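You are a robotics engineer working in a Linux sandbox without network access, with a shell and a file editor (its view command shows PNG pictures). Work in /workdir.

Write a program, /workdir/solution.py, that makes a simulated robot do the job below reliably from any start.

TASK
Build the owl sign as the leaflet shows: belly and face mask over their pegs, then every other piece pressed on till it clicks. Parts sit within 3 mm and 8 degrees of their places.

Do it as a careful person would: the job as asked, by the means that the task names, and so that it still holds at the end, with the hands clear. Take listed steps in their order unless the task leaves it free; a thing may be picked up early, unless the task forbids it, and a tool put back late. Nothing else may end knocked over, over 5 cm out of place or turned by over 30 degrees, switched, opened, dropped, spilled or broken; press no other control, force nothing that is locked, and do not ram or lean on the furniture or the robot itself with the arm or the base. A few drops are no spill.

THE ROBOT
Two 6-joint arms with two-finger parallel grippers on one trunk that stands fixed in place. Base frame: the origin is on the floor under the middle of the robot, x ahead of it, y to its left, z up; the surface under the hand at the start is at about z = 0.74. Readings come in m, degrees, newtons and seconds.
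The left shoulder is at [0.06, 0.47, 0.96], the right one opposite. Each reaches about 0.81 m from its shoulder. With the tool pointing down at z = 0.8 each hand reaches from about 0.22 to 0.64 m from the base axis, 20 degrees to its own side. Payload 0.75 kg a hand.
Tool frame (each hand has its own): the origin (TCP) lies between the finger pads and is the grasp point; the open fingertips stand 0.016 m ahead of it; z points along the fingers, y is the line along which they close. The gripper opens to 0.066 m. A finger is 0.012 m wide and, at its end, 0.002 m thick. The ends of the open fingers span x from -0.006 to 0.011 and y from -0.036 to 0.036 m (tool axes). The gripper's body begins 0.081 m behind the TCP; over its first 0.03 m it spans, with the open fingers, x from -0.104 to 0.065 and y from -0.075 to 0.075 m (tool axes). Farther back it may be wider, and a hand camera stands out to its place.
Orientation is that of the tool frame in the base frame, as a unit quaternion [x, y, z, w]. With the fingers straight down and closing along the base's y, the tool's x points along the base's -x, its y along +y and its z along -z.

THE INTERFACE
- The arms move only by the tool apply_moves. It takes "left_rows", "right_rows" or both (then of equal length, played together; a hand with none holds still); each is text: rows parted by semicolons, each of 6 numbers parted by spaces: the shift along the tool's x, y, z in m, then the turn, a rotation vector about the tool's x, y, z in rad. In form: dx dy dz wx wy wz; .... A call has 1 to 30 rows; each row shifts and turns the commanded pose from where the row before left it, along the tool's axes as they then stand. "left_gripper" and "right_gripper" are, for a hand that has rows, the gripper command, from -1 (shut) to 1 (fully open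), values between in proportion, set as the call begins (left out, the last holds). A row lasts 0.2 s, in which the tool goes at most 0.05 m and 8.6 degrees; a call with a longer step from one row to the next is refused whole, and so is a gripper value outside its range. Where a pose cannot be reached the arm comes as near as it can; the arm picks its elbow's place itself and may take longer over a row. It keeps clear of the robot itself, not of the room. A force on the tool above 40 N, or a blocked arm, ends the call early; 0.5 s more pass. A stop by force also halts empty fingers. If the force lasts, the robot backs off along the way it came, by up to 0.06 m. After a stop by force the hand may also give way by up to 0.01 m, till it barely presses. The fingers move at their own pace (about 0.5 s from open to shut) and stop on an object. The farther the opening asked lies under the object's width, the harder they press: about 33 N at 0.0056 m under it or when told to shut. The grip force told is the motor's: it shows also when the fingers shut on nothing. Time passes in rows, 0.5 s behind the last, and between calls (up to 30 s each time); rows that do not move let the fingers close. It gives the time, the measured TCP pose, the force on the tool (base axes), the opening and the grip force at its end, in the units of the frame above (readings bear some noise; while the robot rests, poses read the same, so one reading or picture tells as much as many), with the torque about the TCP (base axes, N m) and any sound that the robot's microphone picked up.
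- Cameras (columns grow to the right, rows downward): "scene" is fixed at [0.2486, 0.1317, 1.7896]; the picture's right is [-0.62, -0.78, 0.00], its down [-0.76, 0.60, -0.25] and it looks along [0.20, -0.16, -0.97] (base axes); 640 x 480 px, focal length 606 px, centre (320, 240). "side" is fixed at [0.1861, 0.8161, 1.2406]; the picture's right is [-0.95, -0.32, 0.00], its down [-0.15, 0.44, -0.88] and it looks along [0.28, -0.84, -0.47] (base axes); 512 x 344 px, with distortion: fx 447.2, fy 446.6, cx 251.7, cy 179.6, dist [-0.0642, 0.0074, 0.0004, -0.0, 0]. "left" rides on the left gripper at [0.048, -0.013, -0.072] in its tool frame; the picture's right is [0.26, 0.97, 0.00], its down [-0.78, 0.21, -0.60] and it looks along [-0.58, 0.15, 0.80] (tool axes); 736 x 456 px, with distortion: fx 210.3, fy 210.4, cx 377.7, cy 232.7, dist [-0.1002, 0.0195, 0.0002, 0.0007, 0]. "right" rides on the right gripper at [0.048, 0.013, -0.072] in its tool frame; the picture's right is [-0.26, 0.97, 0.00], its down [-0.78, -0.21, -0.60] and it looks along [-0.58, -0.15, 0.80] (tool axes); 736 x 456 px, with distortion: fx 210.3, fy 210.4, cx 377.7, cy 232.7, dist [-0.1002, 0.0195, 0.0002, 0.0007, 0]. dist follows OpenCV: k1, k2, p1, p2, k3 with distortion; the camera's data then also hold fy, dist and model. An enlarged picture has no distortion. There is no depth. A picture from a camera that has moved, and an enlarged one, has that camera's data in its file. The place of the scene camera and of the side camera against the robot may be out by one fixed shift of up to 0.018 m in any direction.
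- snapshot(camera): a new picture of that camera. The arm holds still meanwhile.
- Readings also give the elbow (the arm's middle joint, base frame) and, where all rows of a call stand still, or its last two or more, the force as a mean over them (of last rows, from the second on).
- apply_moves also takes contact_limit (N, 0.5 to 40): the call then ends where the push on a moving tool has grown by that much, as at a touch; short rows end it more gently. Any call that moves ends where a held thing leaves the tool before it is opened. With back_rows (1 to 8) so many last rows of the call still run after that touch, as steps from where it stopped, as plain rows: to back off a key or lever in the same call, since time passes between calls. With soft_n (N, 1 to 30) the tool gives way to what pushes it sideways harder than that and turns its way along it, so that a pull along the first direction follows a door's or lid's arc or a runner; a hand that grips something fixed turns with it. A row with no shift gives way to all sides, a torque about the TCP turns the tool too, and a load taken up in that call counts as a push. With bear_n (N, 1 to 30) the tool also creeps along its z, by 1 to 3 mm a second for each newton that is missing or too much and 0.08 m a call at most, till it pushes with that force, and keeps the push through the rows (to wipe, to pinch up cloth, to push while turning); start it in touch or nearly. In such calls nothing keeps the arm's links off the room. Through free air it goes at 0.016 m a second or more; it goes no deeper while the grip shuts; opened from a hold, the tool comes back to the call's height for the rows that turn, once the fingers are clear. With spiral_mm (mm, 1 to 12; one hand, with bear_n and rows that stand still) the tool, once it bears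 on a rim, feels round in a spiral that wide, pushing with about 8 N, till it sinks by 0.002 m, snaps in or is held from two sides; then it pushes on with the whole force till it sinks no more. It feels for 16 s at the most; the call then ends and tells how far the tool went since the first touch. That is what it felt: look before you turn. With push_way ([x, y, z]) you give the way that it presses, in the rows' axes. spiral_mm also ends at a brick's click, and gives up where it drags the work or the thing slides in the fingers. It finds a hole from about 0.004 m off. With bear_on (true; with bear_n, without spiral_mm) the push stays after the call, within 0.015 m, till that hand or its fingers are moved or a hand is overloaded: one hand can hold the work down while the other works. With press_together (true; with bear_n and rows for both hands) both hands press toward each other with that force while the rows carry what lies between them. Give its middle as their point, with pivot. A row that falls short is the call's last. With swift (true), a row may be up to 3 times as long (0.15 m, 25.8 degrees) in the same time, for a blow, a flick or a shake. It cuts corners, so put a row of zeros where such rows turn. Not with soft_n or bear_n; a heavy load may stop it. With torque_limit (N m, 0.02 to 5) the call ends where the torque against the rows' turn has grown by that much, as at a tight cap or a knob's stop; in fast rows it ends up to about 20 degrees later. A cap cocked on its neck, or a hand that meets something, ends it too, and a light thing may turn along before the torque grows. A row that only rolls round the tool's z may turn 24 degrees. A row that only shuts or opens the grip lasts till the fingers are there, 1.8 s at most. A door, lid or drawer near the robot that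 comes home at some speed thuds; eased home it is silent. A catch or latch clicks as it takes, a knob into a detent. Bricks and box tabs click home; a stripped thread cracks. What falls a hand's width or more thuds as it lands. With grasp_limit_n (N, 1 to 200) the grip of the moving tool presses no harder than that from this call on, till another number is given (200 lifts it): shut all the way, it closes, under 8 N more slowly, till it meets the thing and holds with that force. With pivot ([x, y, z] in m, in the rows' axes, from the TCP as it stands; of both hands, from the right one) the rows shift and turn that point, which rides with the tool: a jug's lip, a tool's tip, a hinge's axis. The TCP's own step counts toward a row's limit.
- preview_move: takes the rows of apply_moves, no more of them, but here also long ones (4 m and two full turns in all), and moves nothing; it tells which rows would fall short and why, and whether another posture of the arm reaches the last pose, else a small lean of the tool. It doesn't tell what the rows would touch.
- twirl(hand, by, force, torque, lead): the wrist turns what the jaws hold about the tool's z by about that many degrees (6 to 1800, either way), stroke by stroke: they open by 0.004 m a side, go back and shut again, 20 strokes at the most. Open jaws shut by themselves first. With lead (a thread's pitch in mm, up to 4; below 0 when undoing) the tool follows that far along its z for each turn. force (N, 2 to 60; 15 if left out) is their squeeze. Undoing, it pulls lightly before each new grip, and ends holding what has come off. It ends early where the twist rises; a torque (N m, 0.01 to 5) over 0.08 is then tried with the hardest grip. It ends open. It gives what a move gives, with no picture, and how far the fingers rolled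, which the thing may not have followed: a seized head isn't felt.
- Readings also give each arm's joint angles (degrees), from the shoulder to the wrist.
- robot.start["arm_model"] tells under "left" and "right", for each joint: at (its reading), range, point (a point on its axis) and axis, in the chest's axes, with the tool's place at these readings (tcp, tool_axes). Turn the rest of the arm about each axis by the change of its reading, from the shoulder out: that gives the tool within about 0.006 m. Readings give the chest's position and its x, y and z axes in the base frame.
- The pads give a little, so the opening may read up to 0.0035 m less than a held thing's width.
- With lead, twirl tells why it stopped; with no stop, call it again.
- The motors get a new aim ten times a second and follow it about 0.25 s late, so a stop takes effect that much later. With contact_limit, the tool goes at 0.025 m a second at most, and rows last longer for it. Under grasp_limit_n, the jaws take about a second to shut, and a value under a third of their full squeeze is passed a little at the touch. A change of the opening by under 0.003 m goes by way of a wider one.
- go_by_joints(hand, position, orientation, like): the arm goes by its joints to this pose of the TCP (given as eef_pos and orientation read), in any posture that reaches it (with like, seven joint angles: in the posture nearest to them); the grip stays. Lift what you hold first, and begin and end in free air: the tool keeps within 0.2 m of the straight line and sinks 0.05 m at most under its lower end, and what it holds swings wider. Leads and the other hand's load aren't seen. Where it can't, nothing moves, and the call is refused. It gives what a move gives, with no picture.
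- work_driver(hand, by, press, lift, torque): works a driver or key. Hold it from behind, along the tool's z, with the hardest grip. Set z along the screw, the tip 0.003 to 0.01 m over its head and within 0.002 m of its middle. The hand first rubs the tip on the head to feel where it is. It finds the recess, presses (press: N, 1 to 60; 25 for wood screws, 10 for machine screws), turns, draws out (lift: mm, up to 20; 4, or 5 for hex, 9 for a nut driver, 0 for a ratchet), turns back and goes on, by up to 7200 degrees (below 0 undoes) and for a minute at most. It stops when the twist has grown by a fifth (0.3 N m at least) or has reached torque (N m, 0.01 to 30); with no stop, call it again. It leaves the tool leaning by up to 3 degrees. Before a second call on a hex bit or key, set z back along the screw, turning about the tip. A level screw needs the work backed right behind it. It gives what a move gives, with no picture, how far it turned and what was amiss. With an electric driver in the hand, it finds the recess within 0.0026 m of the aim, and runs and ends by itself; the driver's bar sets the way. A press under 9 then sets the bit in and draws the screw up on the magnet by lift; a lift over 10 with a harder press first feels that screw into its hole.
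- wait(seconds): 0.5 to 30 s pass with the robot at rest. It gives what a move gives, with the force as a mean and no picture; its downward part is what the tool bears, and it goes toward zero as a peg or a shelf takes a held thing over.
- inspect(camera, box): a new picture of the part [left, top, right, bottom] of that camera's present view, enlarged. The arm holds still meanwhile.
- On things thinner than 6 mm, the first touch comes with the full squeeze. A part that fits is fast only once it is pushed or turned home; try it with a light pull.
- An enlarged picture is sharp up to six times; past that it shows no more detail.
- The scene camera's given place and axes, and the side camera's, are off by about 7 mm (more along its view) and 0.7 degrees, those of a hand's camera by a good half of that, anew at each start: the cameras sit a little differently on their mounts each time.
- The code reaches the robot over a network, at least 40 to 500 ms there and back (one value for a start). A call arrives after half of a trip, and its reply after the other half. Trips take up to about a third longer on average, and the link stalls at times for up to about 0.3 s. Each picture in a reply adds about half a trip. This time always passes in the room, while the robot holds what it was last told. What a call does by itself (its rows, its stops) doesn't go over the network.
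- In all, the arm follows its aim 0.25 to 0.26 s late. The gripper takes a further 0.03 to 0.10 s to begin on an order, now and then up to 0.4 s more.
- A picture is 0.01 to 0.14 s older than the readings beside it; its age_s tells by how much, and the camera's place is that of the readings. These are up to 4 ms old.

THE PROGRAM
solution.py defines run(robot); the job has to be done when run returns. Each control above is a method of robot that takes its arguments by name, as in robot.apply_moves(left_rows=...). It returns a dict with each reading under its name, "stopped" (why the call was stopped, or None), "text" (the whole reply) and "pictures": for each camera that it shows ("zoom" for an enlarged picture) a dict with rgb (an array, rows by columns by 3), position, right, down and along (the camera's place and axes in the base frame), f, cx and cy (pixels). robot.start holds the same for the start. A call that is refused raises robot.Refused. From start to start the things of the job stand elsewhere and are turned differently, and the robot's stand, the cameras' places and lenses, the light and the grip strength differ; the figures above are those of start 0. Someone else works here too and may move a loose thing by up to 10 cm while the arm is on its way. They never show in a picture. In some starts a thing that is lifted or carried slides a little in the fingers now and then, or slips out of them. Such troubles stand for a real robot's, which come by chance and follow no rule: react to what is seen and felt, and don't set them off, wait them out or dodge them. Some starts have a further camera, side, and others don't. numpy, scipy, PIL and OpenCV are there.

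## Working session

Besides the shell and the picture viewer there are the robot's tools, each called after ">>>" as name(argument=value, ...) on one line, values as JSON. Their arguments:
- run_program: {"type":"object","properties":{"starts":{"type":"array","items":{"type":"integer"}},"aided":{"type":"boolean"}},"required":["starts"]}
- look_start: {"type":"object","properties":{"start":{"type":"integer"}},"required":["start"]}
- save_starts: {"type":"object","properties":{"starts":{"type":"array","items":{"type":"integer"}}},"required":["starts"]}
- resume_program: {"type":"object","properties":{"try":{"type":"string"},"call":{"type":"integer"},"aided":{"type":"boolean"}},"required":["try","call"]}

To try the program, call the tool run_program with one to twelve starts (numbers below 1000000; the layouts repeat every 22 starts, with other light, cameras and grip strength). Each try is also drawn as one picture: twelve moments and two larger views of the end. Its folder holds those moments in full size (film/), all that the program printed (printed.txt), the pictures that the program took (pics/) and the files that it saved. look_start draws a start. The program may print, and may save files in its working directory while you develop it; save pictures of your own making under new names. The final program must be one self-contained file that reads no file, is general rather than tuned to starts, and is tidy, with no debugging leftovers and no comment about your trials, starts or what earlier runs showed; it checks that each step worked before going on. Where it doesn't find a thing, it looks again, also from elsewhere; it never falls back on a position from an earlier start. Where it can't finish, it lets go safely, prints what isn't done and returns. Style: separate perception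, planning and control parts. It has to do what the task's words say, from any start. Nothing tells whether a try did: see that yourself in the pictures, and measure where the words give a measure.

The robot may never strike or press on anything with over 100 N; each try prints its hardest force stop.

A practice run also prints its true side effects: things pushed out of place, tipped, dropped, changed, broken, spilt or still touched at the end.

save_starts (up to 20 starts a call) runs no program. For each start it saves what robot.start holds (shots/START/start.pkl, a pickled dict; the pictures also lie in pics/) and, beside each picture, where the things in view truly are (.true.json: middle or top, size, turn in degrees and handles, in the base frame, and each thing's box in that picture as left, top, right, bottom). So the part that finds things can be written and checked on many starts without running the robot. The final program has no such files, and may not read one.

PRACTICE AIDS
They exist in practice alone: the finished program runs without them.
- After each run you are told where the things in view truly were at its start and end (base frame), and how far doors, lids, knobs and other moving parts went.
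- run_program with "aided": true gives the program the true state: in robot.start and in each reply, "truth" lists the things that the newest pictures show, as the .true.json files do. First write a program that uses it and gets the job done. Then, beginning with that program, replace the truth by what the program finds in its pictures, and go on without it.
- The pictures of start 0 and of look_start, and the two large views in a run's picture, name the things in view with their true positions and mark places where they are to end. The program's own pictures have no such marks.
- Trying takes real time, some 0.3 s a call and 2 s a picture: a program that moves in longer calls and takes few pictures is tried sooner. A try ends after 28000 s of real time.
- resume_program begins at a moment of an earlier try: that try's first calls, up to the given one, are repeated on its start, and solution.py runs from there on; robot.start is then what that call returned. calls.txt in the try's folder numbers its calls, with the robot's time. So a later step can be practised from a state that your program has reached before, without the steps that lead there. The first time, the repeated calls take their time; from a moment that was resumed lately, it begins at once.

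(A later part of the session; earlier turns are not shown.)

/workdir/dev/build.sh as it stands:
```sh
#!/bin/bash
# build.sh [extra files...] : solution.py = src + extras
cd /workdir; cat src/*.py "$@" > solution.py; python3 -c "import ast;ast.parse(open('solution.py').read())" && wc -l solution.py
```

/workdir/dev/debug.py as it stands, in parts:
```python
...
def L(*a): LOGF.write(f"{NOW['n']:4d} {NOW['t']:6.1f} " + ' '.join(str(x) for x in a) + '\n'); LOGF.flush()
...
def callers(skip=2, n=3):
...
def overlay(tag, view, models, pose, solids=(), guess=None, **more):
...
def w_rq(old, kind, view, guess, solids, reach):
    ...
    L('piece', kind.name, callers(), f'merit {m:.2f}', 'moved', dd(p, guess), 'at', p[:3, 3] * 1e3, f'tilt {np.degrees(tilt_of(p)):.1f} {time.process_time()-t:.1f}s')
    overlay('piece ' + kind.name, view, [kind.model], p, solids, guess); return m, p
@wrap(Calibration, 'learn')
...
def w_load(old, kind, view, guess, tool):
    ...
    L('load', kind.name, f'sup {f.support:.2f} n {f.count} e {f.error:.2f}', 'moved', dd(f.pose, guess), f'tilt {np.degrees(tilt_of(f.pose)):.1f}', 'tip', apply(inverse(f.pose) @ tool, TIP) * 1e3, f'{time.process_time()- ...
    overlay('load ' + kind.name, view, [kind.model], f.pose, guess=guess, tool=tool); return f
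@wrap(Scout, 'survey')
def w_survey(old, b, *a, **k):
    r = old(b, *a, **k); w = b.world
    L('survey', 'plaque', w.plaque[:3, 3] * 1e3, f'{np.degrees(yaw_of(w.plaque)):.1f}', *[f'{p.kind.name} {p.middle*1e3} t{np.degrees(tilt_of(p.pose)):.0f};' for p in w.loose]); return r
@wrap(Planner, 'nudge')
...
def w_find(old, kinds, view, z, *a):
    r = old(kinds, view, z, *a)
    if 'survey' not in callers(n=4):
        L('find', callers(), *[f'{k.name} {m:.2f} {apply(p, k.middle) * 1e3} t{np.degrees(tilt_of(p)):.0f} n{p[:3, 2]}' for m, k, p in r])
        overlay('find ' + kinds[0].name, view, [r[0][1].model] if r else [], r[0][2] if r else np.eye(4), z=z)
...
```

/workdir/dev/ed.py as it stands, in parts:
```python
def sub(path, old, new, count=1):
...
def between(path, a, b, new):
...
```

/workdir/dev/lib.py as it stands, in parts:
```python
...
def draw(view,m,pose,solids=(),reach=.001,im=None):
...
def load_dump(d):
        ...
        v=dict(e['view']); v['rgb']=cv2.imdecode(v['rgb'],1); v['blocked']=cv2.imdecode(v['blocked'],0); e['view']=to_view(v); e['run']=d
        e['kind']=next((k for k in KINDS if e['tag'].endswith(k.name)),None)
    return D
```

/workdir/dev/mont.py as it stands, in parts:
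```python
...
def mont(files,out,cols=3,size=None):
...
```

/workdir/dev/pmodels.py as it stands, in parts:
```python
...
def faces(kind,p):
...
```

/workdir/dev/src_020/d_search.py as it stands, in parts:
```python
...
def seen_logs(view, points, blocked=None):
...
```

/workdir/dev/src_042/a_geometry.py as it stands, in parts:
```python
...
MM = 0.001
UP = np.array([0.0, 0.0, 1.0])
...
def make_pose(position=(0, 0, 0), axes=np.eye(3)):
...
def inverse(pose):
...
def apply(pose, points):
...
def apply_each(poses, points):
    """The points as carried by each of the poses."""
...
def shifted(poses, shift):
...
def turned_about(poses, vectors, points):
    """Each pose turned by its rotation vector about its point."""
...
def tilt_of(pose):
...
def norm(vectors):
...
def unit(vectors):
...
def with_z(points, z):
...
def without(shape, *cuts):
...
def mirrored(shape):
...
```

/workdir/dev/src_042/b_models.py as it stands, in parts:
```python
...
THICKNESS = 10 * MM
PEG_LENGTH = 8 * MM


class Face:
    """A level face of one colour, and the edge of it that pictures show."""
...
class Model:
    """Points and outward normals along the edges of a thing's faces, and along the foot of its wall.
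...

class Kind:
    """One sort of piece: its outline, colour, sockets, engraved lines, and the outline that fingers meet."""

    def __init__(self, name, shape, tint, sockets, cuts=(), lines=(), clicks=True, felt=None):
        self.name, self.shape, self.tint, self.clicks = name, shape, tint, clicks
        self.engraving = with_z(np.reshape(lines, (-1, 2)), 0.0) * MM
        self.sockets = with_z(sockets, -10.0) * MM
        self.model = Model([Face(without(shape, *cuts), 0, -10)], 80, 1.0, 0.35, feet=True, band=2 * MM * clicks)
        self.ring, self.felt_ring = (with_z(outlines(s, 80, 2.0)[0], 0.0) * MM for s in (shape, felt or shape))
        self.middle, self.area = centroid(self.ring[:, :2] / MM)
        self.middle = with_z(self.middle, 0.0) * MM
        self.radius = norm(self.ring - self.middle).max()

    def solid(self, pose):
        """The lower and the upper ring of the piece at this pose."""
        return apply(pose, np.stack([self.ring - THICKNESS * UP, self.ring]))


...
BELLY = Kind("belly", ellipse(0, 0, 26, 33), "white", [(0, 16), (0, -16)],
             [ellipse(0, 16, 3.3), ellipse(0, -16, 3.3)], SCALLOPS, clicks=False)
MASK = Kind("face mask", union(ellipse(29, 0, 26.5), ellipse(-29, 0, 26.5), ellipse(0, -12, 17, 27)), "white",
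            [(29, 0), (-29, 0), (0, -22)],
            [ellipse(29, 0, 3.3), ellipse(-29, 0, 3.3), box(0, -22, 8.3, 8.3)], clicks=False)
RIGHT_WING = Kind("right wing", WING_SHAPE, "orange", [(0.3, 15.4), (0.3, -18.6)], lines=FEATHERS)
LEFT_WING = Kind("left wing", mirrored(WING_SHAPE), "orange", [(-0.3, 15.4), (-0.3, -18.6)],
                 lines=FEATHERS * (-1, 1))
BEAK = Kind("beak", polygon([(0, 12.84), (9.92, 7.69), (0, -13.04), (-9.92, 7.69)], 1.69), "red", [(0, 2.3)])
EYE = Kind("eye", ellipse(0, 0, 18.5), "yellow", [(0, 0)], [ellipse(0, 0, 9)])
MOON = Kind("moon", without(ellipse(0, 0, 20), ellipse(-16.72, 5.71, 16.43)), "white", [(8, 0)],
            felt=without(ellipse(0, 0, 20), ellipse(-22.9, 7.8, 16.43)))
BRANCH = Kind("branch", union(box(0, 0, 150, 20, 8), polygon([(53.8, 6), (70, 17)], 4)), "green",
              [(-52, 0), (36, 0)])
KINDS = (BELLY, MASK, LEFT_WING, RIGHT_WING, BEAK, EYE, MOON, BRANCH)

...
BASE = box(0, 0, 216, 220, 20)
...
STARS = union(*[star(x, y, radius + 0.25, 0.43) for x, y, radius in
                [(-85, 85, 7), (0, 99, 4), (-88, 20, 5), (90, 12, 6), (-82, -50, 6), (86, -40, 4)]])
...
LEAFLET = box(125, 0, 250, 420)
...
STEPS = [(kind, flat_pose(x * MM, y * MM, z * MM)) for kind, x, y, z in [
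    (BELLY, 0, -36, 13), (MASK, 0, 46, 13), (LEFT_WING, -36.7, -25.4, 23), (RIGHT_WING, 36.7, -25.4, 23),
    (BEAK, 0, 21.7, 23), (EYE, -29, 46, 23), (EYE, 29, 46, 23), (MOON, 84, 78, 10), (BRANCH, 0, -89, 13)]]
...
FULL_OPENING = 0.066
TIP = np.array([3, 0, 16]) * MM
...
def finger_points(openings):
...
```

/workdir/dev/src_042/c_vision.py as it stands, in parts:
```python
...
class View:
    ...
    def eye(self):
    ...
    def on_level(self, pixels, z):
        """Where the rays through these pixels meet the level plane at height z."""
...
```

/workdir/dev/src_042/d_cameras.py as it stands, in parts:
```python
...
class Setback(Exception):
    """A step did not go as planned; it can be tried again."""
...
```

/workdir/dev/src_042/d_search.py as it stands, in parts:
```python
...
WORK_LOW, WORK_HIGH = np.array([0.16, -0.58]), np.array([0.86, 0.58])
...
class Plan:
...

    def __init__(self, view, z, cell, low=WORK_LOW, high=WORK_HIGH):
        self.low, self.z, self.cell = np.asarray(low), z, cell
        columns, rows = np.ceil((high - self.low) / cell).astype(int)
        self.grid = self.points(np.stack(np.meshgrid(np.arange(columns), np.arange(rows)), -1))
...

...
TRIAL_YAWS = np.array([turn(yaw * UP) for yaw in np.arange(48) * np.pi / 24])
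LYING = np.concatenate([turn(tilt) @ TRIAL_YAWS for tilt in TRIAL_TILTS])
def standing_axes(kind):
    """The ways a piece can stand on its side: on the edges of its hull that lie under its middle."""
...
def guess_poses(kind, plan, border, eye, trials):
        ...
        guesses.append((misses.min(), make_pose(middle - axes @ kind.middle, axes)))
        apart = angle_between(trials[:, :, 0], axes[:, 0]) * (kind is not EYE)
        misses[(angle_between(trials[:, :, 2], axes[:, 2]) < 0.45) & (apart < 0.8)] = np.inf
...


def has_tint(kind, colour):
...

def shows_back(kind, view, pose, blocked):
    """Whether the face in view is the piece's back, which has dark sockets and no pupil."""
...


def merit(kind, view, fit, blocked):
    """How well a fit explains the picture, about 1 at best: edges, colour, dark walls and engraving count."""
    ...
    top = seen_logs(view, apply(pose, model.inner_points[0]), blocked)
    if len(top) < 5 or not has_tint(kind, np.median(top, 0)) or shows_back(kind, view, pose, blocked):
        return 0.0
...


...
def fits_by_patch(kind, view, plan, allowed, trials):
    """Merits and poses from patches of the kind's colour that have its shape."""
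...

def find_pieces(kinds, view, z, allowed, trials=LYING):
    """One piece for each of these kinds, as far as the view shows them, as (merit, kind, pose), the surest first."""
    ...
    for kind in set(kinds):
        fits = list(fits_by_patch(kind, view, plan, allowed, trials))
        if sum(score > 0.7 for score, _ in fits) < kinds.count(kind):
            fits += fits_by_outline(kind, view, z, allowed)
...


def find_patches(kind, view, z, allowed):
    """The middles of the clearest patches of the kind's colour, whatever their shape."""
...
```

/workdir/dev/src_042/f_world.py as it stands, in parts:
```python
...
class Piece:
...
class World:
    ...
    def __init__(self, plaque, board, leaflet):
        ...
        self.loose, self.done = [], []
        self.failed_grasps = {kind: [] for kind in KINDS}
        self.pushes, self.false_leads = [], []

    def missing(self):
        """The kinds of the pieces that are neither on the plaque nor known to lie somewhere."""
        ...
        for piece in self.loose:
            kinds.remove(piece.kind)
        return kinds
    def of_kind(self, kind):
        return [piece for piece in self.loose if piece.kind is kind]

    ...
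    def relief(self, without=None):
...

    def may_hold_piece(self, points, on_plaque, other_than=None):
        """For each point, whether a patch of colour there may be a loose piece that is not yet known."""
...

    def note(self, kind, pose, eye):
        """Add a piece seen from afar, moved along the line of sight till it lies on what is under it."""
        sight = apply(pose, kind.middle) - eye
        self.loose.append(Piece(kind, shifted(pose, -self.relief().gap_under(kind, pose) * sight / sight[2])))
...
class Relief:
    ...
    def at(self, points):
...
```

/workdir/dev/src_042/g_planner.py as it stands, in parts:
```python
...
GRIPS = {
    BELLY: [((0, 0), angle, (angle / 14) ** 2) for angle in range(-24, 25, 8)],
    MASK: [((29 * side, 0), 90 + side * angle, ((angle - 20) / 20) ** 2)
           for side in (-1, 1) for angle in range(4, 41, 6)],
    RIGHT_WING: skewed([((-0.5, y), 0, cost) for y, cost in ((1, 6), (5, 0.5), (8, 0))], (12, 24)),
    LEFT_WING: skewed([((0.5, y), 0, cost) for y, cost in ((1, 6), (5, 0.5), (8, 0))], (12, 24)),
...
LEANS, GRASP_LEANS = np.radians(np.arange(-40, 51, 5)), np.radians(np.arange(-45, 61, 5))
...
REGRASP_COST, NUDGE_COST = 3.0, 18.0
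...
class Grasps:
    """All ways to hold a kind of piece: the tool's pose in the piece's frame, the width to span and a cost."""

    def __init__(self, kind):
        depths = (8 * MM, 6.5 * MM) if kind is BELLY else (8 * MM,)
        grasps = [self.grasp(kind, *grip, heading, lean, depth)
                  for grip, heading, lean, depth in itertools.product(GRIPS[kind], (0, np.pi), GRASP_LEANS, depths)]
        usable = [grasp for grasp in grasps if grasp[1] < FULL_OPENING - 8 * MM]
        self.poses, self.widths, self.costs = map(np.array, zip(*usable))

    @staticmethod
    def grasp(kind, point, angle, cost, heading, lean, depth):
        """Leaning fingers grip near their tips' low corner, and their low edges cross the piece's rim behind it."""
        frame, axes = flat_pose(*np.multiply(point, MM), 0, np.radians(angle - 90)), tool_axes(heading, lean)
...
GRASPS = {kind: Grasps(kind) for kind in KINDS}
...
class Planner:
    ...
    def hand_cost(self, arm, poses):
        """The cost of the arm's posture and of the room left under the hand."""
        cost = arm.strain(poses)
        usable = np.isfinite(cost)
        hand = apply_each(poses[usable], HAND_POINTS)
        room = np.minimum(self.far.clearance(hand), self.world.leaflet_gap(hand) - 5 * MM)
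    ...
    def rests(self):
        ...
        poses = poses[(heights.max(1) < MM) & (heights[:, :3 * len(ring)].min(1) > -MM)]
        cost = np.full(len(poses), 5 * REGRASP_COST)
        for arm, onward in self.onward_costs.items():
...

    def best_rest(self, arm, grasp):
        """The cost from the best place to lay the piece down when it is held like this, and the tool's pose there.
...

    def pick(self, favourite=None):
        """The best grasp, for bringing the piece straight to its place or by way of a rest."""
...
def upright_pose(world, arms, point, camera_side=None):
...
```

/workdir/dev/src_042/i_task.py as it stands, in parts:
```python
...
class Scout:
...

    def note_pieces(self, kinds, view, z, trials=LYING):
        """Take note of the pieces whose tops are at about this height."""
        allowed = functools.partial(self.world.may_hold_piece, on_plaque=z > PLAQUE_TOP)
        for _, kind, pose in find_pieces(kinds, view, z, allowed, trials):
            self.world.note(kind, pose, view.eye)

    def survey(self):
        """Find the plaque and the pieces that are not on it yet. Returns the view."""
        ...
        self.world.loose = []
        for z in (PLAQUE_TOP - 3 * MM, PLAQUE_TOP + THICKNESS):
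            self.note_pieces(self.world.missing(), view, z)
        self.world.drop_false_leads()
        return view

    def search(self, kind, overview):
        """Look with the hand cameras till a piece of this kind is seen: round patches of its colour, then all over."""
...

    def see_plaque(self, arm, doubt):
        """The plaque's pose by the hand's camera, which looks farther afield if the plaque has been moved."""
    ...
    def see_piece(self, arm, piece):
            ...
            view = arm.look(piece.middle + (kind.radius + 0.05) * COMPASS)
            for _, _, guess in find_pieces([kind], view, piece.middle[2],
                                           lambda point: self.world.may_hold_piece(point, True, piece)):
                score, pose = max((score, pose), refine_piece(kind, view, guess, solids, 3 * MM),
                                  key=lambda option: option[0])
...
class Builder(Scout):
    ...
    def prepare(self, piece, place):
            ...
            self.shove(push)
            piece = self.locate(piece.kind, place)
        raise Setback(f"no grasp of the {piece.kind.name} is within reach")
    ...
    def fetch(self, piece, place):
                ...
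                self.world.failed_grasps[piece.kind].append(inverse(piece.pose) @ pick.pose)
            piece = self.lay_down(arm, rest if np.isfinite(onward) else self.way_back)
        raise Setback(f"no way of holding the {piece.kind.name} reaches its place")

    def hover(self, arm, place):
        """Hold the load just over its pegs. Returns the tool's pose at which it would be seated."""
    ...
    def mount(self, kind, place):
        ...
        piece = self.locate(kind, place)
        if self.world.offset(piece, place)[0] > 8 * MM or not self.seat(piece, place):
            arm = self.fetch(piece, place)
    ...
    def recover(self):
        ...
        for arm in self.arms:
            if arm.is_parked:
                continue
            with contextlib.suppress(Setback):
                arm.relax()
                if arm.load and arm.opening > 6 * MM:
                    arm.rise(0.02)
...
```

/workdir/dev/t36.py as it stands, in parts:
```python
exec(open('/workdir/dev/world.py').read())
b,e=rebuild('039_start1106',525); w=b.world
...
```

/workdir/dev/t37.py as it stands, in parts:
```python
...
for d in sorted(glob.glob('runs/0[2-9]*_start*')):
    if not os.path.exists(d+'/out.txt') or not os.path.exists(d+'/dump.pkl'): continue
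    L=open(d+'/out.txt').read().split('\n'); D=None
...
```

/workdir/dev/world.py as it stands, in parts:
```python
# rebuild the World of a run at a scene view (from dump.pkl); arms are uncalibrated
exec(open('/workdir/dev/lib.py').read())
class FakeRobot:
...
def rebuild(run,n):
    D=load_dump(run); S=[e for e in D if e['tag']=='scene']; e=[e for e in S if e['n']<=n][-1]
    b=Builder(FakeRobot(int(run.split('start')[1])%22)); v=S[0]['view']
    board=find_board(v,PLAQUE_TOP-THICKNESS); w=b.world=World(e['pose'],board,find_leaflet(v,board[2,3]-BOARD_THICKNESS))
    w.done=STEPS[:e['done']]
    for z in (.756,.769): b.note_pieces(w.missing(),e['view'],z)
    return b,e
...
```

```bash
cd /workdir; grep -H "find note_pieces<search.* t[0-9]" runs/*/out.txt | sed -E 's/runs\///; s/\/out.txt//; s/ +/ /g; s/find note_pieces<search<locate//' | cut -c1-110; sed -n 1,110p src/a_geometry.py
```

```text
023_start5: 86 169.8  beak 0.85 [341.5 -64.8 751.3] t90 n[-1. 0.1 -0. ]
025_start665: 264 546.4  beak 0.85 [309.9 -73.8 751.1] t90 n[-1. 0.1 -0. ]
025_start665: 293 629.3  beak 0.58 [316. -75. 746.6] t8 n[ 0.1 -0. 1. ]
025_start665: 317 700.1  beak 0.83 [308.9 -74.9 751.7] t90 n[-1. 0. -0.]
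041_start1106: 92 1239.0  branch 0.54 [ 507.7 -404.7 757.1] t38 n[0. 0.6 0.8]
041_start1106: 120 1363.9  branch 0.44 [ 501.4 -405.7 757.4] t39 n[0.1 0.6 0.8]
041_start1106: 153 1533.0  branch 0.69 [ 486.9 -416.3 732.8] t28 n[0. 0.5 0.9]
042_start1103: 413 852.3  eye 0.61 [ 544. -108.4 774.7] t13 n[ 0.2 -0. 1. ]
042_start1103: 450 1043.6  eye 0.61 [ 544. -108.5 774.8] t13 n[ 0.2 -0. 1. ]
042_start1103: 487 1236.0  eye 0.58 [ 544.1 -108.4 774.4] t14 n[ 0.2 -0.1 1. ]
042_start1103: 523 1425.9  eye 0.61 [ 544.3 -108.8 774.9] t13 n[ 0.2 -0.1 1. ]
042_start1103: 559 1611.2  eye 0.60 [ 544.1 -108.3 774.2] t13 n[ 0.2 -0.1 1. ]
042_start1103: 585 1724.2  eye 0.40 [559.3 -20. 770.1] t5 n[ 0.1 -0. 1. ]
042_start1103: 625 1935.9  eye 0.59 [ 543.9 -108.1 774.3] t14 n[ 0.2 -0.1 1. ]
"""Builds the owl sign.

Models of the kit's parts are fitted to the edges in the pictures. Views of the plaque teach each arm its errors. Then,
in the leaflet's order, each piece is found, grasped, measured in the hand, lowered over its pegs and pressed on.
"""

import contextlib
import copy
import functools
import itertools

import numpy as np
import cv2
from scipy.ndimage import maximum_filter1d
from scipy.optimize import least_squares, lsq_linear
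from scipy.spatial.transform import Rotation

MM = 0.001
UP = np.array([0.0, 0.0, 1.0])


# ----------------------------------------------------------------------------
# Geometry: poses are 4 x 4 matrices, lengths are metres, angles are radians
# ----------------------------------------------------------------------------

def turn(vector):
    return cv2.Rodrigues(np.asarray(vector, float))[0]


def turn_vector(matrix):
    return Rotation.from_matrix(matrix).as_rotvec()


def make_pose(position=(0, 0, 0), axes=np.eye(3)):
    pose = np.zeros(np.shape(axes)[:-2] + (4, 4))
    pose[..., :3, :3], pose[..., :3, 3], pose[..., 3, 3] = axes, position, 1
    return pose


def flat_pose(x, y, z, yaw=0.0):
    return make_pose((x, y, z), turn(yaw * UP))


def inverse(pose):
    return np.linalg.inv(pose)


def apply(pose, points):
    return np.asarray(points) @ pose[:3, :3].T + pose[:3, 3]


def apply_each(poses, points):
    """The points as carried by each of the poses."""
    return points @ np.swapaxes(poses[..., :3, :3], -1, -2) + poses[..., None, :3, 3]


def shifted(poses, shift):
    poses = np.array(poses)
    poses[..., :3, 3] += shift
    return poses


def nudged(pose, step):
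    """The pose shifted by step[:3] and turned about its own origin by step[3:]."""
    return make_pose(pose[:3, 3] + step[:3], turn(step[3:]) @ pose[:3, :3])


def difference(pose, base):
    """The step that nudges base onto pose."""
    return np.r_[pose[:3, 3] - base[:3, 3], turn_vector(pose[:3, :3] @ base[:3, :3].T)]


def subdivided(poses, shift, angle=0.11):
    """The poses with more between them, so that no step is longer than shift or turns by more than angle."""
    finer = [poses[0]]
    for before, after in zip(poses, poses[1:]):
        step = difference(after, before)
        count = 1 + int(max(norm(step[:3]) / shift, norm(step[3:]) / angle))
        finer += [nudged(before, step * (k + 1) / count) for k in range(count)]
    return np.array(finer)


def turned_about(poses, vectors, points):
    """Each pose turned by its rotation vector about its point."""
    turns = Rotation.from_rotvec(vectors).as_matrix()
    poses = np.array(poses)
    poses[..., :3, 3] = points + np.einsum("...ij,...j->...i", turns, poses[..., :3, 3] - points)
    poses[..., :3, :3] = turns @ poses[..., :3, :3]
    return poses


def yaw_of(pose):
    return np.arctan2(pose[1, 0] - pose[0, 1], pose[0, 0] + pose[1, 1])


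def tilt_of(pose):
    return np.arccos(np.clip(pose[2, 2], -1, 1))


def levelled(pose):
    return flat_pose(*pose[:3, 3], yaw_of(pose))


def angle_between(a, b):
    return np.arccos(np.clip(np.sum(unit(a) * unit(b), -1), -1, 1))


def wrapped(angle):
    return (angle + np.pi) % (2 * np.pi) - np.pi
```

```bash
cd /workdir; cat > /tmp/e4.py <<'EOF'
exec(open('dev/ed.py').read())
between('src/b_models.py','''class Kind:''','''        self.ring, self.felt_ring''','''class Kind:
    """One sort of piece: its outline, colour, sockets, engraved lines, and the outline that fingers meet.

    A piece that lies upside down is of a kind of its own, the back of its front.
    """

    def __init__(self, name, shape, tint, sockets, cuts=(), lines=(), clicks=True, felt=None, front=None):
        self.name, self.shape, self.tint, self.clicks = name, shape, tint, clicks
        self.front, self.is_back, self.faces = front or self, front is not None, [self]
        if clicks and not self.is_back:
            self.faces.append(Kind(name, mirrored(shape), tint, np.multiply(sockets, (-1, 1)),
                                   felt=mirrored(felt or shape), front=self))
        self.engraving = with_z(np.reshape(lines, (-1, 2)), 0.0) * MM
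        self.sockets = with_z(sockets, -10.0) * MM
        self.model = Model([Face(without(shape, *cuts), 0, -8 if self.is_back else -10)], 80, 1.0, 0.35, feet=True,
                           band=2 * MM * (clicks and not self.is_back))
''')
sub('src/b_models.py','''PEG_LENGTH = 8 * MM
''','''PEG_LENGTH = 8 * MM
OTHER_FACE = make_pose(-THICKNESS * UP, np.diag([-1.0, 1, -1]))
''')
# search
sub('src/d_search.py','''    def __init__(self, view, z, cell, low=WORK_LOW, high=WORK_HIGH):
        self.low, self.z, self.cell = np.asarray(low), z, cell
''','''    def __init__(self, view, z, cell):
        corners = view.on_level(np.array([(0, 0), (0, 1), (1, 0), (1, 1)]) * (view.width, view.height), z)[:, :2]
        low, high = np.clip(corners.min(0) - 0.08, WORK_LOW, WORK_HIGH - 0.1), corners.max(0) + 0.08
        self.low, self.z, self.cell, high = low, z, cell, np.clip(high, low + 0.1, WORK_HIGH)
''')
sub('src/d_search.py',"(kind is not EYE)","(kind.front is not EYE)")
between('src/d_search.py','''def shows_back(''','''def merit(''','''def shows_face(kind, view, pose, blocked):
    """Whether the face in view is the one meant: a back has dark sockets, and the front of an eye has a pupil."""
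    centres, circle = kind.sockets[:, None] * (1, 1, 0), TRIAL_YAWS[::3, :, 0]
    inner, outer = (seen_logs(view, apply(pose, np.vstack(centres + radius * MM * circle)), blocked).mean(1)
                    for radius in ((6.5, 13) if kind is EYE else (1.8, 5.8)))
    if not kind.clicks or min(len(inner), len(outer)) < 8:
        return not kind.is_back
    if kind is EYE:
        return np.median(outer) - np.median(inner) > 0.15
    return (np.percentile(outer, 25) - np.percentile(inner, 70) > 0.15) == kind.is_back


''')
sub('src/d_search.py',"if len(top) < 5 or not has_tint(kind, np.median(top, 0)) or shows_back(kind, view, pose, blocked):","if len(top) < 5 or not has_tint(kind, np.median(top, 0)) or not shows_face(kind, view, pose, blocked):")
sub('src/d_search.py','''def find_pieces(kinds, view, z, allowed, trials=LYING):''','''def find_pieces(kinds, view, z, allowed, may_stand=False):''')
sub('src/d_search.py','''        fits = list(fits_by_patch(kind, view, plan, allowed, trials))
''','''        trials = np.concatenate([LYING, standing_axes(kind)]) if may_stand else LYING
        fits = list(fits_by_patch(kind, view, plan, allowed, trials))
''')
# world
sub('src/f_world.py','''        self.failed_grasps = {kind: [] for kind in KINDS}
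        self.pushes, self.false_leads = [], []
''','''        self.failed_grasps = {kind: [] for kind in KINDS}
        self.pushes, self.false_leads, self.drops = [], [], []
''')
sub('src/f_world.py',"kinds.remove(piece.kind)","kinds.remove(piece.kind.front)")
sub('src/f_world.py',"return [piece for piece in self.loose if piece.kind is kind]","return [piece for piece in self.loose if piece.kind.front is kind]")
sub('src/f_world.py','''    def note(self, kind, pose, eye):
        """Add a piece seen from afar, moved along the line of sight till it lies on what is under it."""
''','''    def is_unexplained(self, tint, point):
        """Whether a patch of this colour is none of the known things, nor a part of the sign."""
        local = lambda place: apply(inverse(self.plaque @ place), point)[:2] / MM
        return (self.may_hold_piece(point, True) and STARS(local(np.eye(4))) > 2
                and all(kind.shape(local(place)) > 3 for kind, place in self.done if kind.tint == tint))

    def note(self, kind, pose, eye):
        """Add a piece seen from afar, moved along the line of sight till it lies on what is under it."""
        if kind.is_back and Piece(kind, pose).stands:
            kind, pose = kind.front, pose @ OTHER_FACE
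''')
sub('src/b_models.py',"KINDS = (BELLY, MASK, LEFT_WING, RIGHT_WING, BEAK, EYE, MOON, BRANCH)","KINDS = [face for kind in (BELLY, MASK, LEFT_WING, RIGHT_WING, BEAK, EYE, MOON, BRANCH) for face in kind.faces]")
# planner
between('src/g_planner.py','''    """All ways to hold a kind of piece''','''        usable = [grasp''','''    """All ways to hold a kind of piece: the tool's pose in the piece's frame, the width to span and a cost.

    A piece that is upside down is held at a steep lean, from which the wrist can turn it far enough.
    """

    def __init__(self, kind):
        grips, leans, depths = GRIPS[kind.front], GRASP_LEANS, (8 * MM, 6.5 * MM) if kind is BELLY else (8 * MM,)
        if kind.is_back:
            grips, leans = [((-x, y), -angle, cost) for (x, y), angle, cost in grips], leans[np.abs(leans) > 0.6]
        grasps = [self.grasp(kind, *grip, heading, lean, depth)
                  for grip, heading, lean, depth in itertools.product(grips, (0, np.pi), leans, depths)]
''')
sub('src/g_planner.py','''        usable = np.isfinite(cost)
        fingers = apply_each(poses[usable], finger_points(np.broadcast_to''','''        cost += np.inf if self.kind.is_back else 0
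        usable = np.isfinite(cost)
        fingers = apply_each(poses[usable], finger_points(np.broadcast_to''')
sub('src/g_planner.py',"cost = np.full(len(poses), 5 * REGRASP_COST)","cost = np.full(len(poses), 0.0 if self.kind.is_back else 5 * REGRASP_COST)")
between('src/g_planner.py','''    def best_rest(self''','''    def pick(self''','''    def settings(self, grasp):
        """Ways to set down the piece when it is held like this: a cost, and the tool's pose against the lying piece.

        Held at too steep a lean for lying flat, it is set down on its far end. If it is upside down, it is stood on
        that end, and tipped on as far as can be, so that it falls on its back.
        """
        lean, closing = np.arcsin(-grasp[2, 0]), grasp[:3, 1]
        if not self.kind.is_back:
            yield 0, turned_about(grasp, (lean - np.clip(lean, LEANS[1], LEANS[-2])) * closing, apply(grasp, TIP))
            return
        for cost, angle in enumerate(np.radians(np.arange(110, 84, -5))):
            tipped = turned_about(np.eye(4), np.copysign(angle, lean) * closing, self.kind.middle)
            yield cost, shifted(tipped @ grasp, -(THICKNESS + self.kind.solid(tipped)[..., 2].min()) * UP)

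    def best_rest(self, arm, grasp):
        """The cost from the best place to lay the piece down when it is held like this, and the tool's pose there."""
        (poses, onward), options = self.rests, [(np.inf, None)]
        for extra, setting in self.settings(grasp) if len(poses) else ():
            cost = extra + onward + self.hand_cost(arm, poses @ setting)
            options.append((cost.min(), poses[np.argmin(cost)] @ setting))
        return min(options, key=lambda option: option[0])

''')
# task
sub('src/i_task.py','''    def note_pieces(self, kinds, view, z, trials=LYING):
        """Take note of the pieces whose tops are at about this height."""
        allowed = functools.partial(self.world.may_hold_piece, on_plaque=z > PLAQUE_TOP)
        for _, kind, pose in find_pieces(kinds, view, z, allowed, trials):
            self.world.note(kind, pose, view.eye)

''','')
sub('src/i_task.py','''        for z in (PLAQUE_TOP - 3 * MM, PLAQUE_TOP + THICKNESS):
            self.note_pieces(self.world.missing(), view, z)
''','''        for z, on_plaque in ((PLAQUE_TOP - 3 * MM, False), (PLAQUE_TOP + THICKNESS, True)):
            allowed = functools.partial(self.world.may_hold_piece, on_plaque=on_plaque)
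            for _, kind, pose in find_pieces(self.world.missing(), view, z, allowed):
                self.world.note(kind, pose, view.eye)
''')
between('src/i_task.py','''    def search(self, kind, overview):''','''    def see_plaque(''','''    def looks(self, kind, overview):
        """Views by the hand cameras: round patches of the kind's colour and where it was last seen, then all over."""
        world = self.world
        spots = find_patches(kind, overview, PLAQUE_TOP, functools.partial(world.is_unexplained, kind.tint))
        spots += [lead.middle for lead in world.drops + world.false_leads if lead.kind.front is kind][-2:]
        looks = [(spot, 0.09 * side + 0.05 * UP, side, kind.radius + 0.03) for spot in spots for side in COMPASS]
        looks += [(spot, 0.13 * UP, None, 0.2) for spot in (world.plaque[:2, 3], *SEARCH_SPOTS)]
        for spot, offset, side, radius in looks:
            with contextlib.suppress(Setback):
                point = with_z(spot[:2], world.relief().at(spot) + THICKNESS)
                arm, pose = upright_pose(world, self.arms, point + offset, side)
                self.travel(arm, pose, FULL_OPENING)
                yield arm.look(point + radius * COMPASS)

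    def search(self, kind, overview):
        """Look for a piece that may be on its side or upside down, and take note of the surest sighting."""
        allowed, sightings = functools.partial(self.world.may_hold_piece, on_plaque=True), []
        for view in self.looks(kind, overview):
            for z in (self.world.table + THICKNESS, PLAQUE_TOP + 2 * MM, PLAQUE_TOP + 17 * MM):
                sightings += [(*found, view.eye) for found in find_pieces(kind.faces, view, z, allowed, True)]
            if any(score > 0.75 for score, *_ in sightings):
                break
        if sightings:
            self.world.note(*max(sightings, key=lambda sighting: sighting[0])[1:])

    def locate(self, kind, place):
        """The loose piece of this kind that is nearest to the place. One on its side has to be seen from close by."""
        view = self.survey()
        self.world.loose = [piece for piece in self.world.loose if piece.kind is not kind or not piece.stands]
        if kind in self.world.missing():
            self.search(kind, view)
        if not self.world.of_kind(kind):
            raise Setback(f"the {kind.name} is nowhere to be seen")
        return min(self.world.of_kind(kind), key=lambda piece: norm(piece.middle - (self.world.plaque @ place)[:3, 3]))

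''')
sub('src/i_task.py',"piece = self.locate(piece.kind, place)","piece = self.locate(piece.kind.front, place)")
sub('src/i_task.py','''            piece = self.lay_down(arm, rest if np.isfinite(onward) else self.way_back)
''','''            piece = self.lay_down(arm, rest if np.isfinite(onward) else self.way_back)
            if piece.kind.is_back:
                piece = self.locate(piece.kind.front, place)
''')
sub('src/i_task.py',"        if self.world.offset(piece, place)[0] > 8 * MM or not self.seat(piece, place):","        if piece.kind.is_back or self.world.offset(piece, place)[0] > 8 * MM or not self.seat(piece, place):")
sub('src/i_task.py','''            if arm.is_parked:
                continue
''','''            if arm.is_parked:
                continue
            if arm.load:
                self.world.drops.append(arm.held())
''')
sub('dev/world.py',"for z in (.756,.769): b.note_pieces(w.missing(),e['view'],z)","b.overview=lambda:e['view']; b.survey()")
sub('dev/lib.py',"e['kind']=next((k for k in KINDS if e['tag'].endswith(k.name)),None)","e['kind']=next((k for k in KINDS if e['tag'].endswith(k.name) and k.is_back==('back' in e['tag'])),None)")
EOF
python3 /tmp/e4.py; grep -n "Plan(" src/*.py; grep -n "def mirrored" -A3 src/a_geometry.py; time python3 -c "
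exec(open('/workdir/dev/lib.py').read()); print([(k.name,k.is_back,len(GRASPS[k].costs)) for k in KINDS])"
cat > dev/t38.py <<'EOF'
# search views of a run through find_pieces with both faces: t38.py RUN kindname from to
exec(open('/workdir/dev/world.py').read())
run=sys.argv[1]; b,e=rebuild(run,int(sys.argv[3])); w=b.world; kind=[k for k in KINDS if k.name==sys.argv[2] and not k.is_back][0]
if len(sys.argv)>5: w.done=STEPS[:int(sys.argv[5])]
w.loose=[p for p in w.loose if p.kind is not kind]
print([ (t['name'],t['centre'],t['yaw'],t['tilt']) for t in e['truth'] if kind.name in t['name']])
print('patches',np.array(find_patches(kind,e['view'],PLAQUE_TOP,functools.partial(w.is_unexplained,kind.tint)))*1e3)
ims=[]; seen=set()
for x in load_dump(run):
    if int(sys.argv[3])<x['n']<int(sys.argv[4]) and x['tag'].split()[0] in ('find','piece') and x['n'] not in seen:
        seen.add(x['n']); t=time.process_time(); R=[]
        for z in (.75,.761,.776): R+=find_pieces(kind.faces,x['view'],z,lambda p:w.may_hold_piece(p,True),True)
        R.sort(key=lambda r:-r[0])
        print(x['n'],f'{time.process_time()-t:.0f}s',*[f"{m:.2f}{'B' if k.is_back else ''} {(apply(p,k.middle)*1e3).round()} t{np.degrees(tilt_of(p)):.0f};" for m,k,p in R[:3]])
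        ims.append(draw(x['view'],R[0][1].model,R[0][2]) if R else x['view'].rgb.astype(np.uint8)[:,:,::-1])
mont(ims[:12],'view/a.jpg',3,(440,272))
EOF
python3 dev/t38.py 042_start1103 eye 390 420; dev/lg.sh 041_start1106 0 95 "survey p|patches|find" 120 | uniq
```

```text
src/d_search.py:77:    plan = Plan(view, z, 3 * MM)
src/d_search.py:85:    plan = Plan(view, z, 2.5 * MM)
src/d_search.py:93:    plan = Plan(view, z, 3 * MM)
src/d_search.py:212:    plan = Plan(view, z, 1.5 * MM)
src/d_search.py:226:    plan, found = Plan(view, z, MM), []
src/d_search.py:243:    plan = Plan(view, z, MM)
181:def mirrored(shape):
182-    return lambda p: shape(p * (-1, 1))
183-
184-
[('belly', False, 616), ('face mask', False, 596), ('left wing', False, 660), ('left wing', True, 270), ('right wing', False, 660), ('right wing', True, 270), ('beak', False, 176), ('beak', True, 72), ('eye', False, 528), ('eye', True, 216), ('moon', False, 528), ('moon', True, 216), ('branch', False, 3066), ('branch', True, 1225)]
[('owl eye', [0.574, 0.007, 0.777], 9.0, 0), ('owl eye', [0.556, -0.102, 0.778], -178.0, 90)]
patches [[ 551.55 -113.25  759.  ]
 [ 853.53 -294.08  759.  ]
 [ 524.25  -71.89  759.  ]]
393 2s
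396 9s
401 17s
404 17s
407 20s
410 27s 0.83 [594.   8. 766.] t2; 0.82 [614.  14. 755.] t3;
413 24s 0.61 [ 544. -107.  773.] t13; 0.60 [ 544. -108.  775.] t13;
417 4s
418 11s
 82 1151.8 survey plaque [483.2 -46.9 759. ] -90.4
 82 1151.8 patches [[492.4 -392.2 756. ]]
 85 1176.8 find note_pieces<search<locate
 88 1202.6 find note_pieces<search<locate
 90 1220.4 find note_pieces<search<locate
 92 1239.0 find note_pieces<search<locate
 92 1239.0 find note_pieces<search<locate branch 0.54 [507.7 -404.7 757.1] t38 n[0. 0.6 0.8]
real	0m5.028s
user	0m4.645s
sys	0m0.459s
```

```bash
cd /workdir; cat > /tmp/e5.py <<'EOF'
exec(open('dev/ed.py').read())
between('src/f_world.py','''    def may_hold_piece(''','''    def note(''','''    def may_hold_piece(self, view, points, on_plaque=True, other_than=None):
        """For each point, whether a patch of colour that the view shows there may be a piece that is not yet known."""
        known = [apply(self.plaque @ place, kind.middle) for kind, place in self.done]
        known += [piece.middle for piece in self.loose if piece is not other_than]
        rays = unit(points - view.eye)
        return np.all([on_plaque | (BASE(apply(inverse(self.plaque), points)[..., :2] / MM) > 0),
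                       LEAFLET(apply(inverse(self.leaflet), points)[..., :2] / MM) > 0,
                       *(rays @ unit(middle - view.eye) < np.cos(0.012 / norm(middle - view.eye))
                         for middle in known)], 0)

    def is_unexplained(self, view, tint, point):
        """Whether a patch of this colour is none of the known things, nor a part of the sign."""
        local = lambda place: apply(inverse(self.plaque @ place), point)[:2] / MM
        return (self.may_hold_piece(view, point) and STARS(local(np.eye(4))) > 2
                and all(kind.shape(local(place)) > 3 for kind, place in self.done if kind.tint == tint))

''')
sub('src/i_task.py',"allowed = functools.partial(self.world.may_hold_piece, on_plaque=on_plaque)","allowed = functools.partial(self.world.may_hold_piece, view, on_plaque=on_plaque)")
sub('src/i_task.py',"functools.partial(world.is_unexplained, kind.tint)","functools.partial(world.is_unexplained, overview, kind.tint)")
sub('src/i_task.py','''        allowed, sightings = functools.partial(self.world.may_hold_piece, on_plaque=True), []
        for view in self.looks(kind, overview):
''','''        sightings = []
        for view in self.looks(kind, overview):
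            allowed = functools.partial(self.world.may_hold_piece, view)
''')
sub('src/i_task.py','''            for _, _, guess in find_pieces([kind], view, piece.middle[2],
                                           lambda point: self.world.may_hold_piece(point, True, piece)):
''','''            allowed = functools.partial(self.world.may_hold_piece, view, other_than=piece)
            for _, _, guess in find_pieces([kind], view, piece.middle[2], allowed):
''')
sub('dev/t38.py',"functools.partial(w.is_unexplained,kind.tint)","functools.partial(w.is_unexplained,e['view'],kind.tint)")
sub('dev/t38.py',"w.may_hold_piece(p,True)","w.may_hold_piece(x['view'],p)")
sub('dev/world.py',"b=Builder(FakeRobot(int(run.split('start')[1])%22))","b=Builder(FakeRobot(int(run.split('start')[1])%22)); S=[e for e in S]")
EOF
python3 /tmp/e5.py; python3 dev/t38.py 042_start1103 eye 390 420 | grep -v "s$" & python3 dev/t38.py 041_start1106 branch 82 93 8; wait;  python3 dev/t38.py 041_start1106 branch 82 93 8 >/dev/null
```

```text
[('owl branch', [0.474, -0.418, 0.756], -1.0, 109)]
patches [[ 494.51 -392.19  759.  ]
 [ 536.41    3.94  759.  ]]
85 10s
88 11s 0.61 [ 508. -376.  775.] t2; 0.61B [ 495. -395.  751.] t86;
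90 9s
92 11s 0.54 [ 507. -406.  758.] t39;
[('owl eye', [0.574, 0.007, 0.777], 9.0, 0), ('owl eye', [0.556, -0.102, 0.778], -178.0, 90)]
patches [[ 551.55 -113.25  759.  ]
 [ 853.53 -294.08  759.  ]
 [ 524.25  -71.89  759.  ]]
413 22s 0.61 [ 544. -107.  773.] t13; 0.60 [ 544. -108.  775.] t13;
```

View /workdir/view/a.jpg

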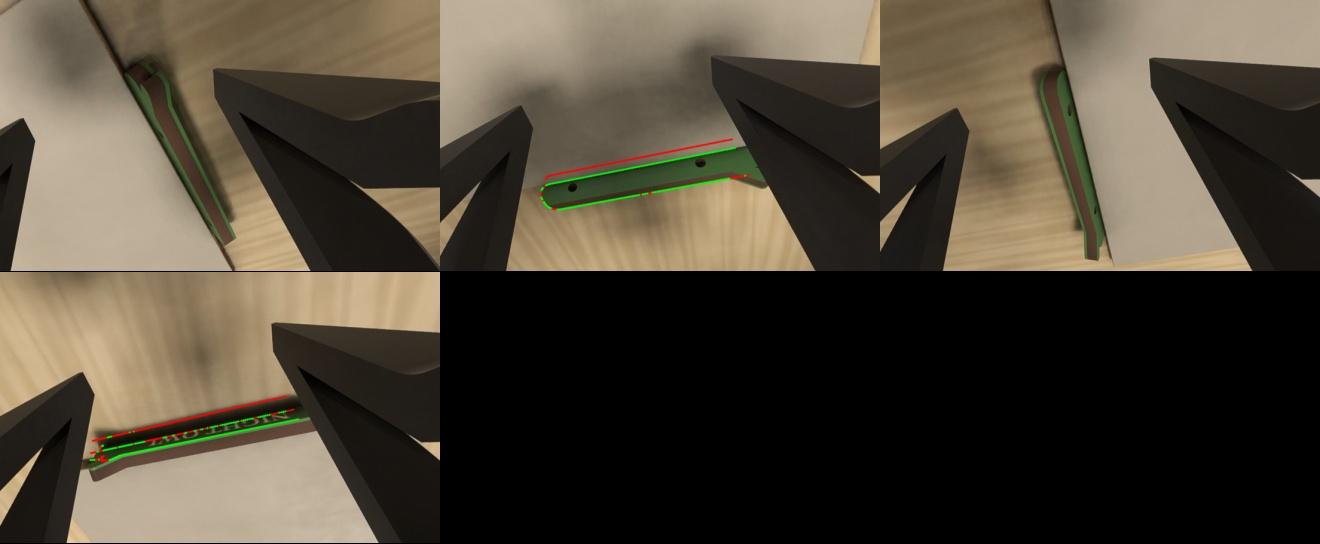

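```bash
cd /workdir; cat > /tmp/e6.py <<'EOF'
exec(open('dev/ed.py').read())
sub('src/i_task.py','''        looks = [(spot, 0.09 * side + 0.05 * UP, side, kind.radius + 0.03) for spot in spots for side in COMPASS]
''','''        looks = [(spot, (0.09 * side + 0.05 * UP) * max(1, kind.radius / 0.035), side, kind.radius + 0.03)
                 for spot in spots for side in COMPASS]
''')
sub('dev/debug.py','''    if 'survey' not in callers(n=4):
        L('find', callers(), *[f'{k.name} {m:.2f}''','''    if 'survey' not in callers(n=4) and (r or not DUMP or DUMP[-1]['n'] != NOW['n']):
        L('find', callers(), *[f'{k.name}{"-back" * k.is_back} {m:.2f}''')
sub('dev/debug.py',"overlay('piece ' + kind.name,","overlay('piece ' + 'back ' * kind.is_back + kind.name,")
sub('dev/debug.py',"overlay('load ' + kind.name,","overlay('load ' + 'back ' * kind.is_back + kind.name,")
sub('dev/debug.py','''L('survey', 'plaque', w.plaque''','''L('odd', *[f"{t['name'][4:]} {np.array(t['centre'])*1e3} t{t['tilt']};" for t in NOW['truth'] or [] if t['tilt'] > 33 and 'owl' in t['name']])
    L('survey', 'plaque', w.plaque''')
EOF
python3 /tmp/e6.py
cat > dev/exp17.py <<'EOF'
# flip pieces on purpose, then let the program recover them
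def w_build(self):
    self.persist(self.overview)
    for arm in self.arms: self.persist(self.calibrate, arm)
    def flip(kind, place):
        piece = self.locate(kind, place)
        old, face = GRASPS[kind], globals()['shows_face']
        steep = copy.copy(old); keep = np.abs(np.arcsin(-old.poses[:, 2, 0])) > 0.6
        steep.poses, steep.widths, steep.costs = old.poses[keep], old.widths[keep], old.costs[keep]
        GRASPS[kind] = steep; kind.is_back = True; globals()['shows_face'] = lambda *a: True
        try:
            piece, pick = self.prepare(piece, place); self.take(piece, pick); arm = pick.arm
            onward, rest = self.placing(arm, place)[0].best_rest(arm, inverse(arm.load.pose)); L('rest', onward)
            if rest is None: raise Setback('no rest')
            self.lay_down(arm, rest)
        except Setback as e: L('=== SETBACK', e); raise
        finally: GRASPS[kind] = old; kind.is_back = False; globals()['shows_face'] = face
    for number, step in enumerate(STEPS):
        self.failed_placings = 0
        if step[0].clicks and number not in (2, 6, 8):
            L('=== FLIP', step[0].name)
            try: flip(*step)
            except Setback: self.recover()
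        if not self.persist(self.mount, *step): return STEPS[number:]
        self.world.done.append(step); self.persist(self.secure)
    return []
Builder.build = w_build; ATTEMPTS = 3
EOF
dev/build.sh dev/debug.py dev/exp17.py
```

```text
2358 solution.py
```

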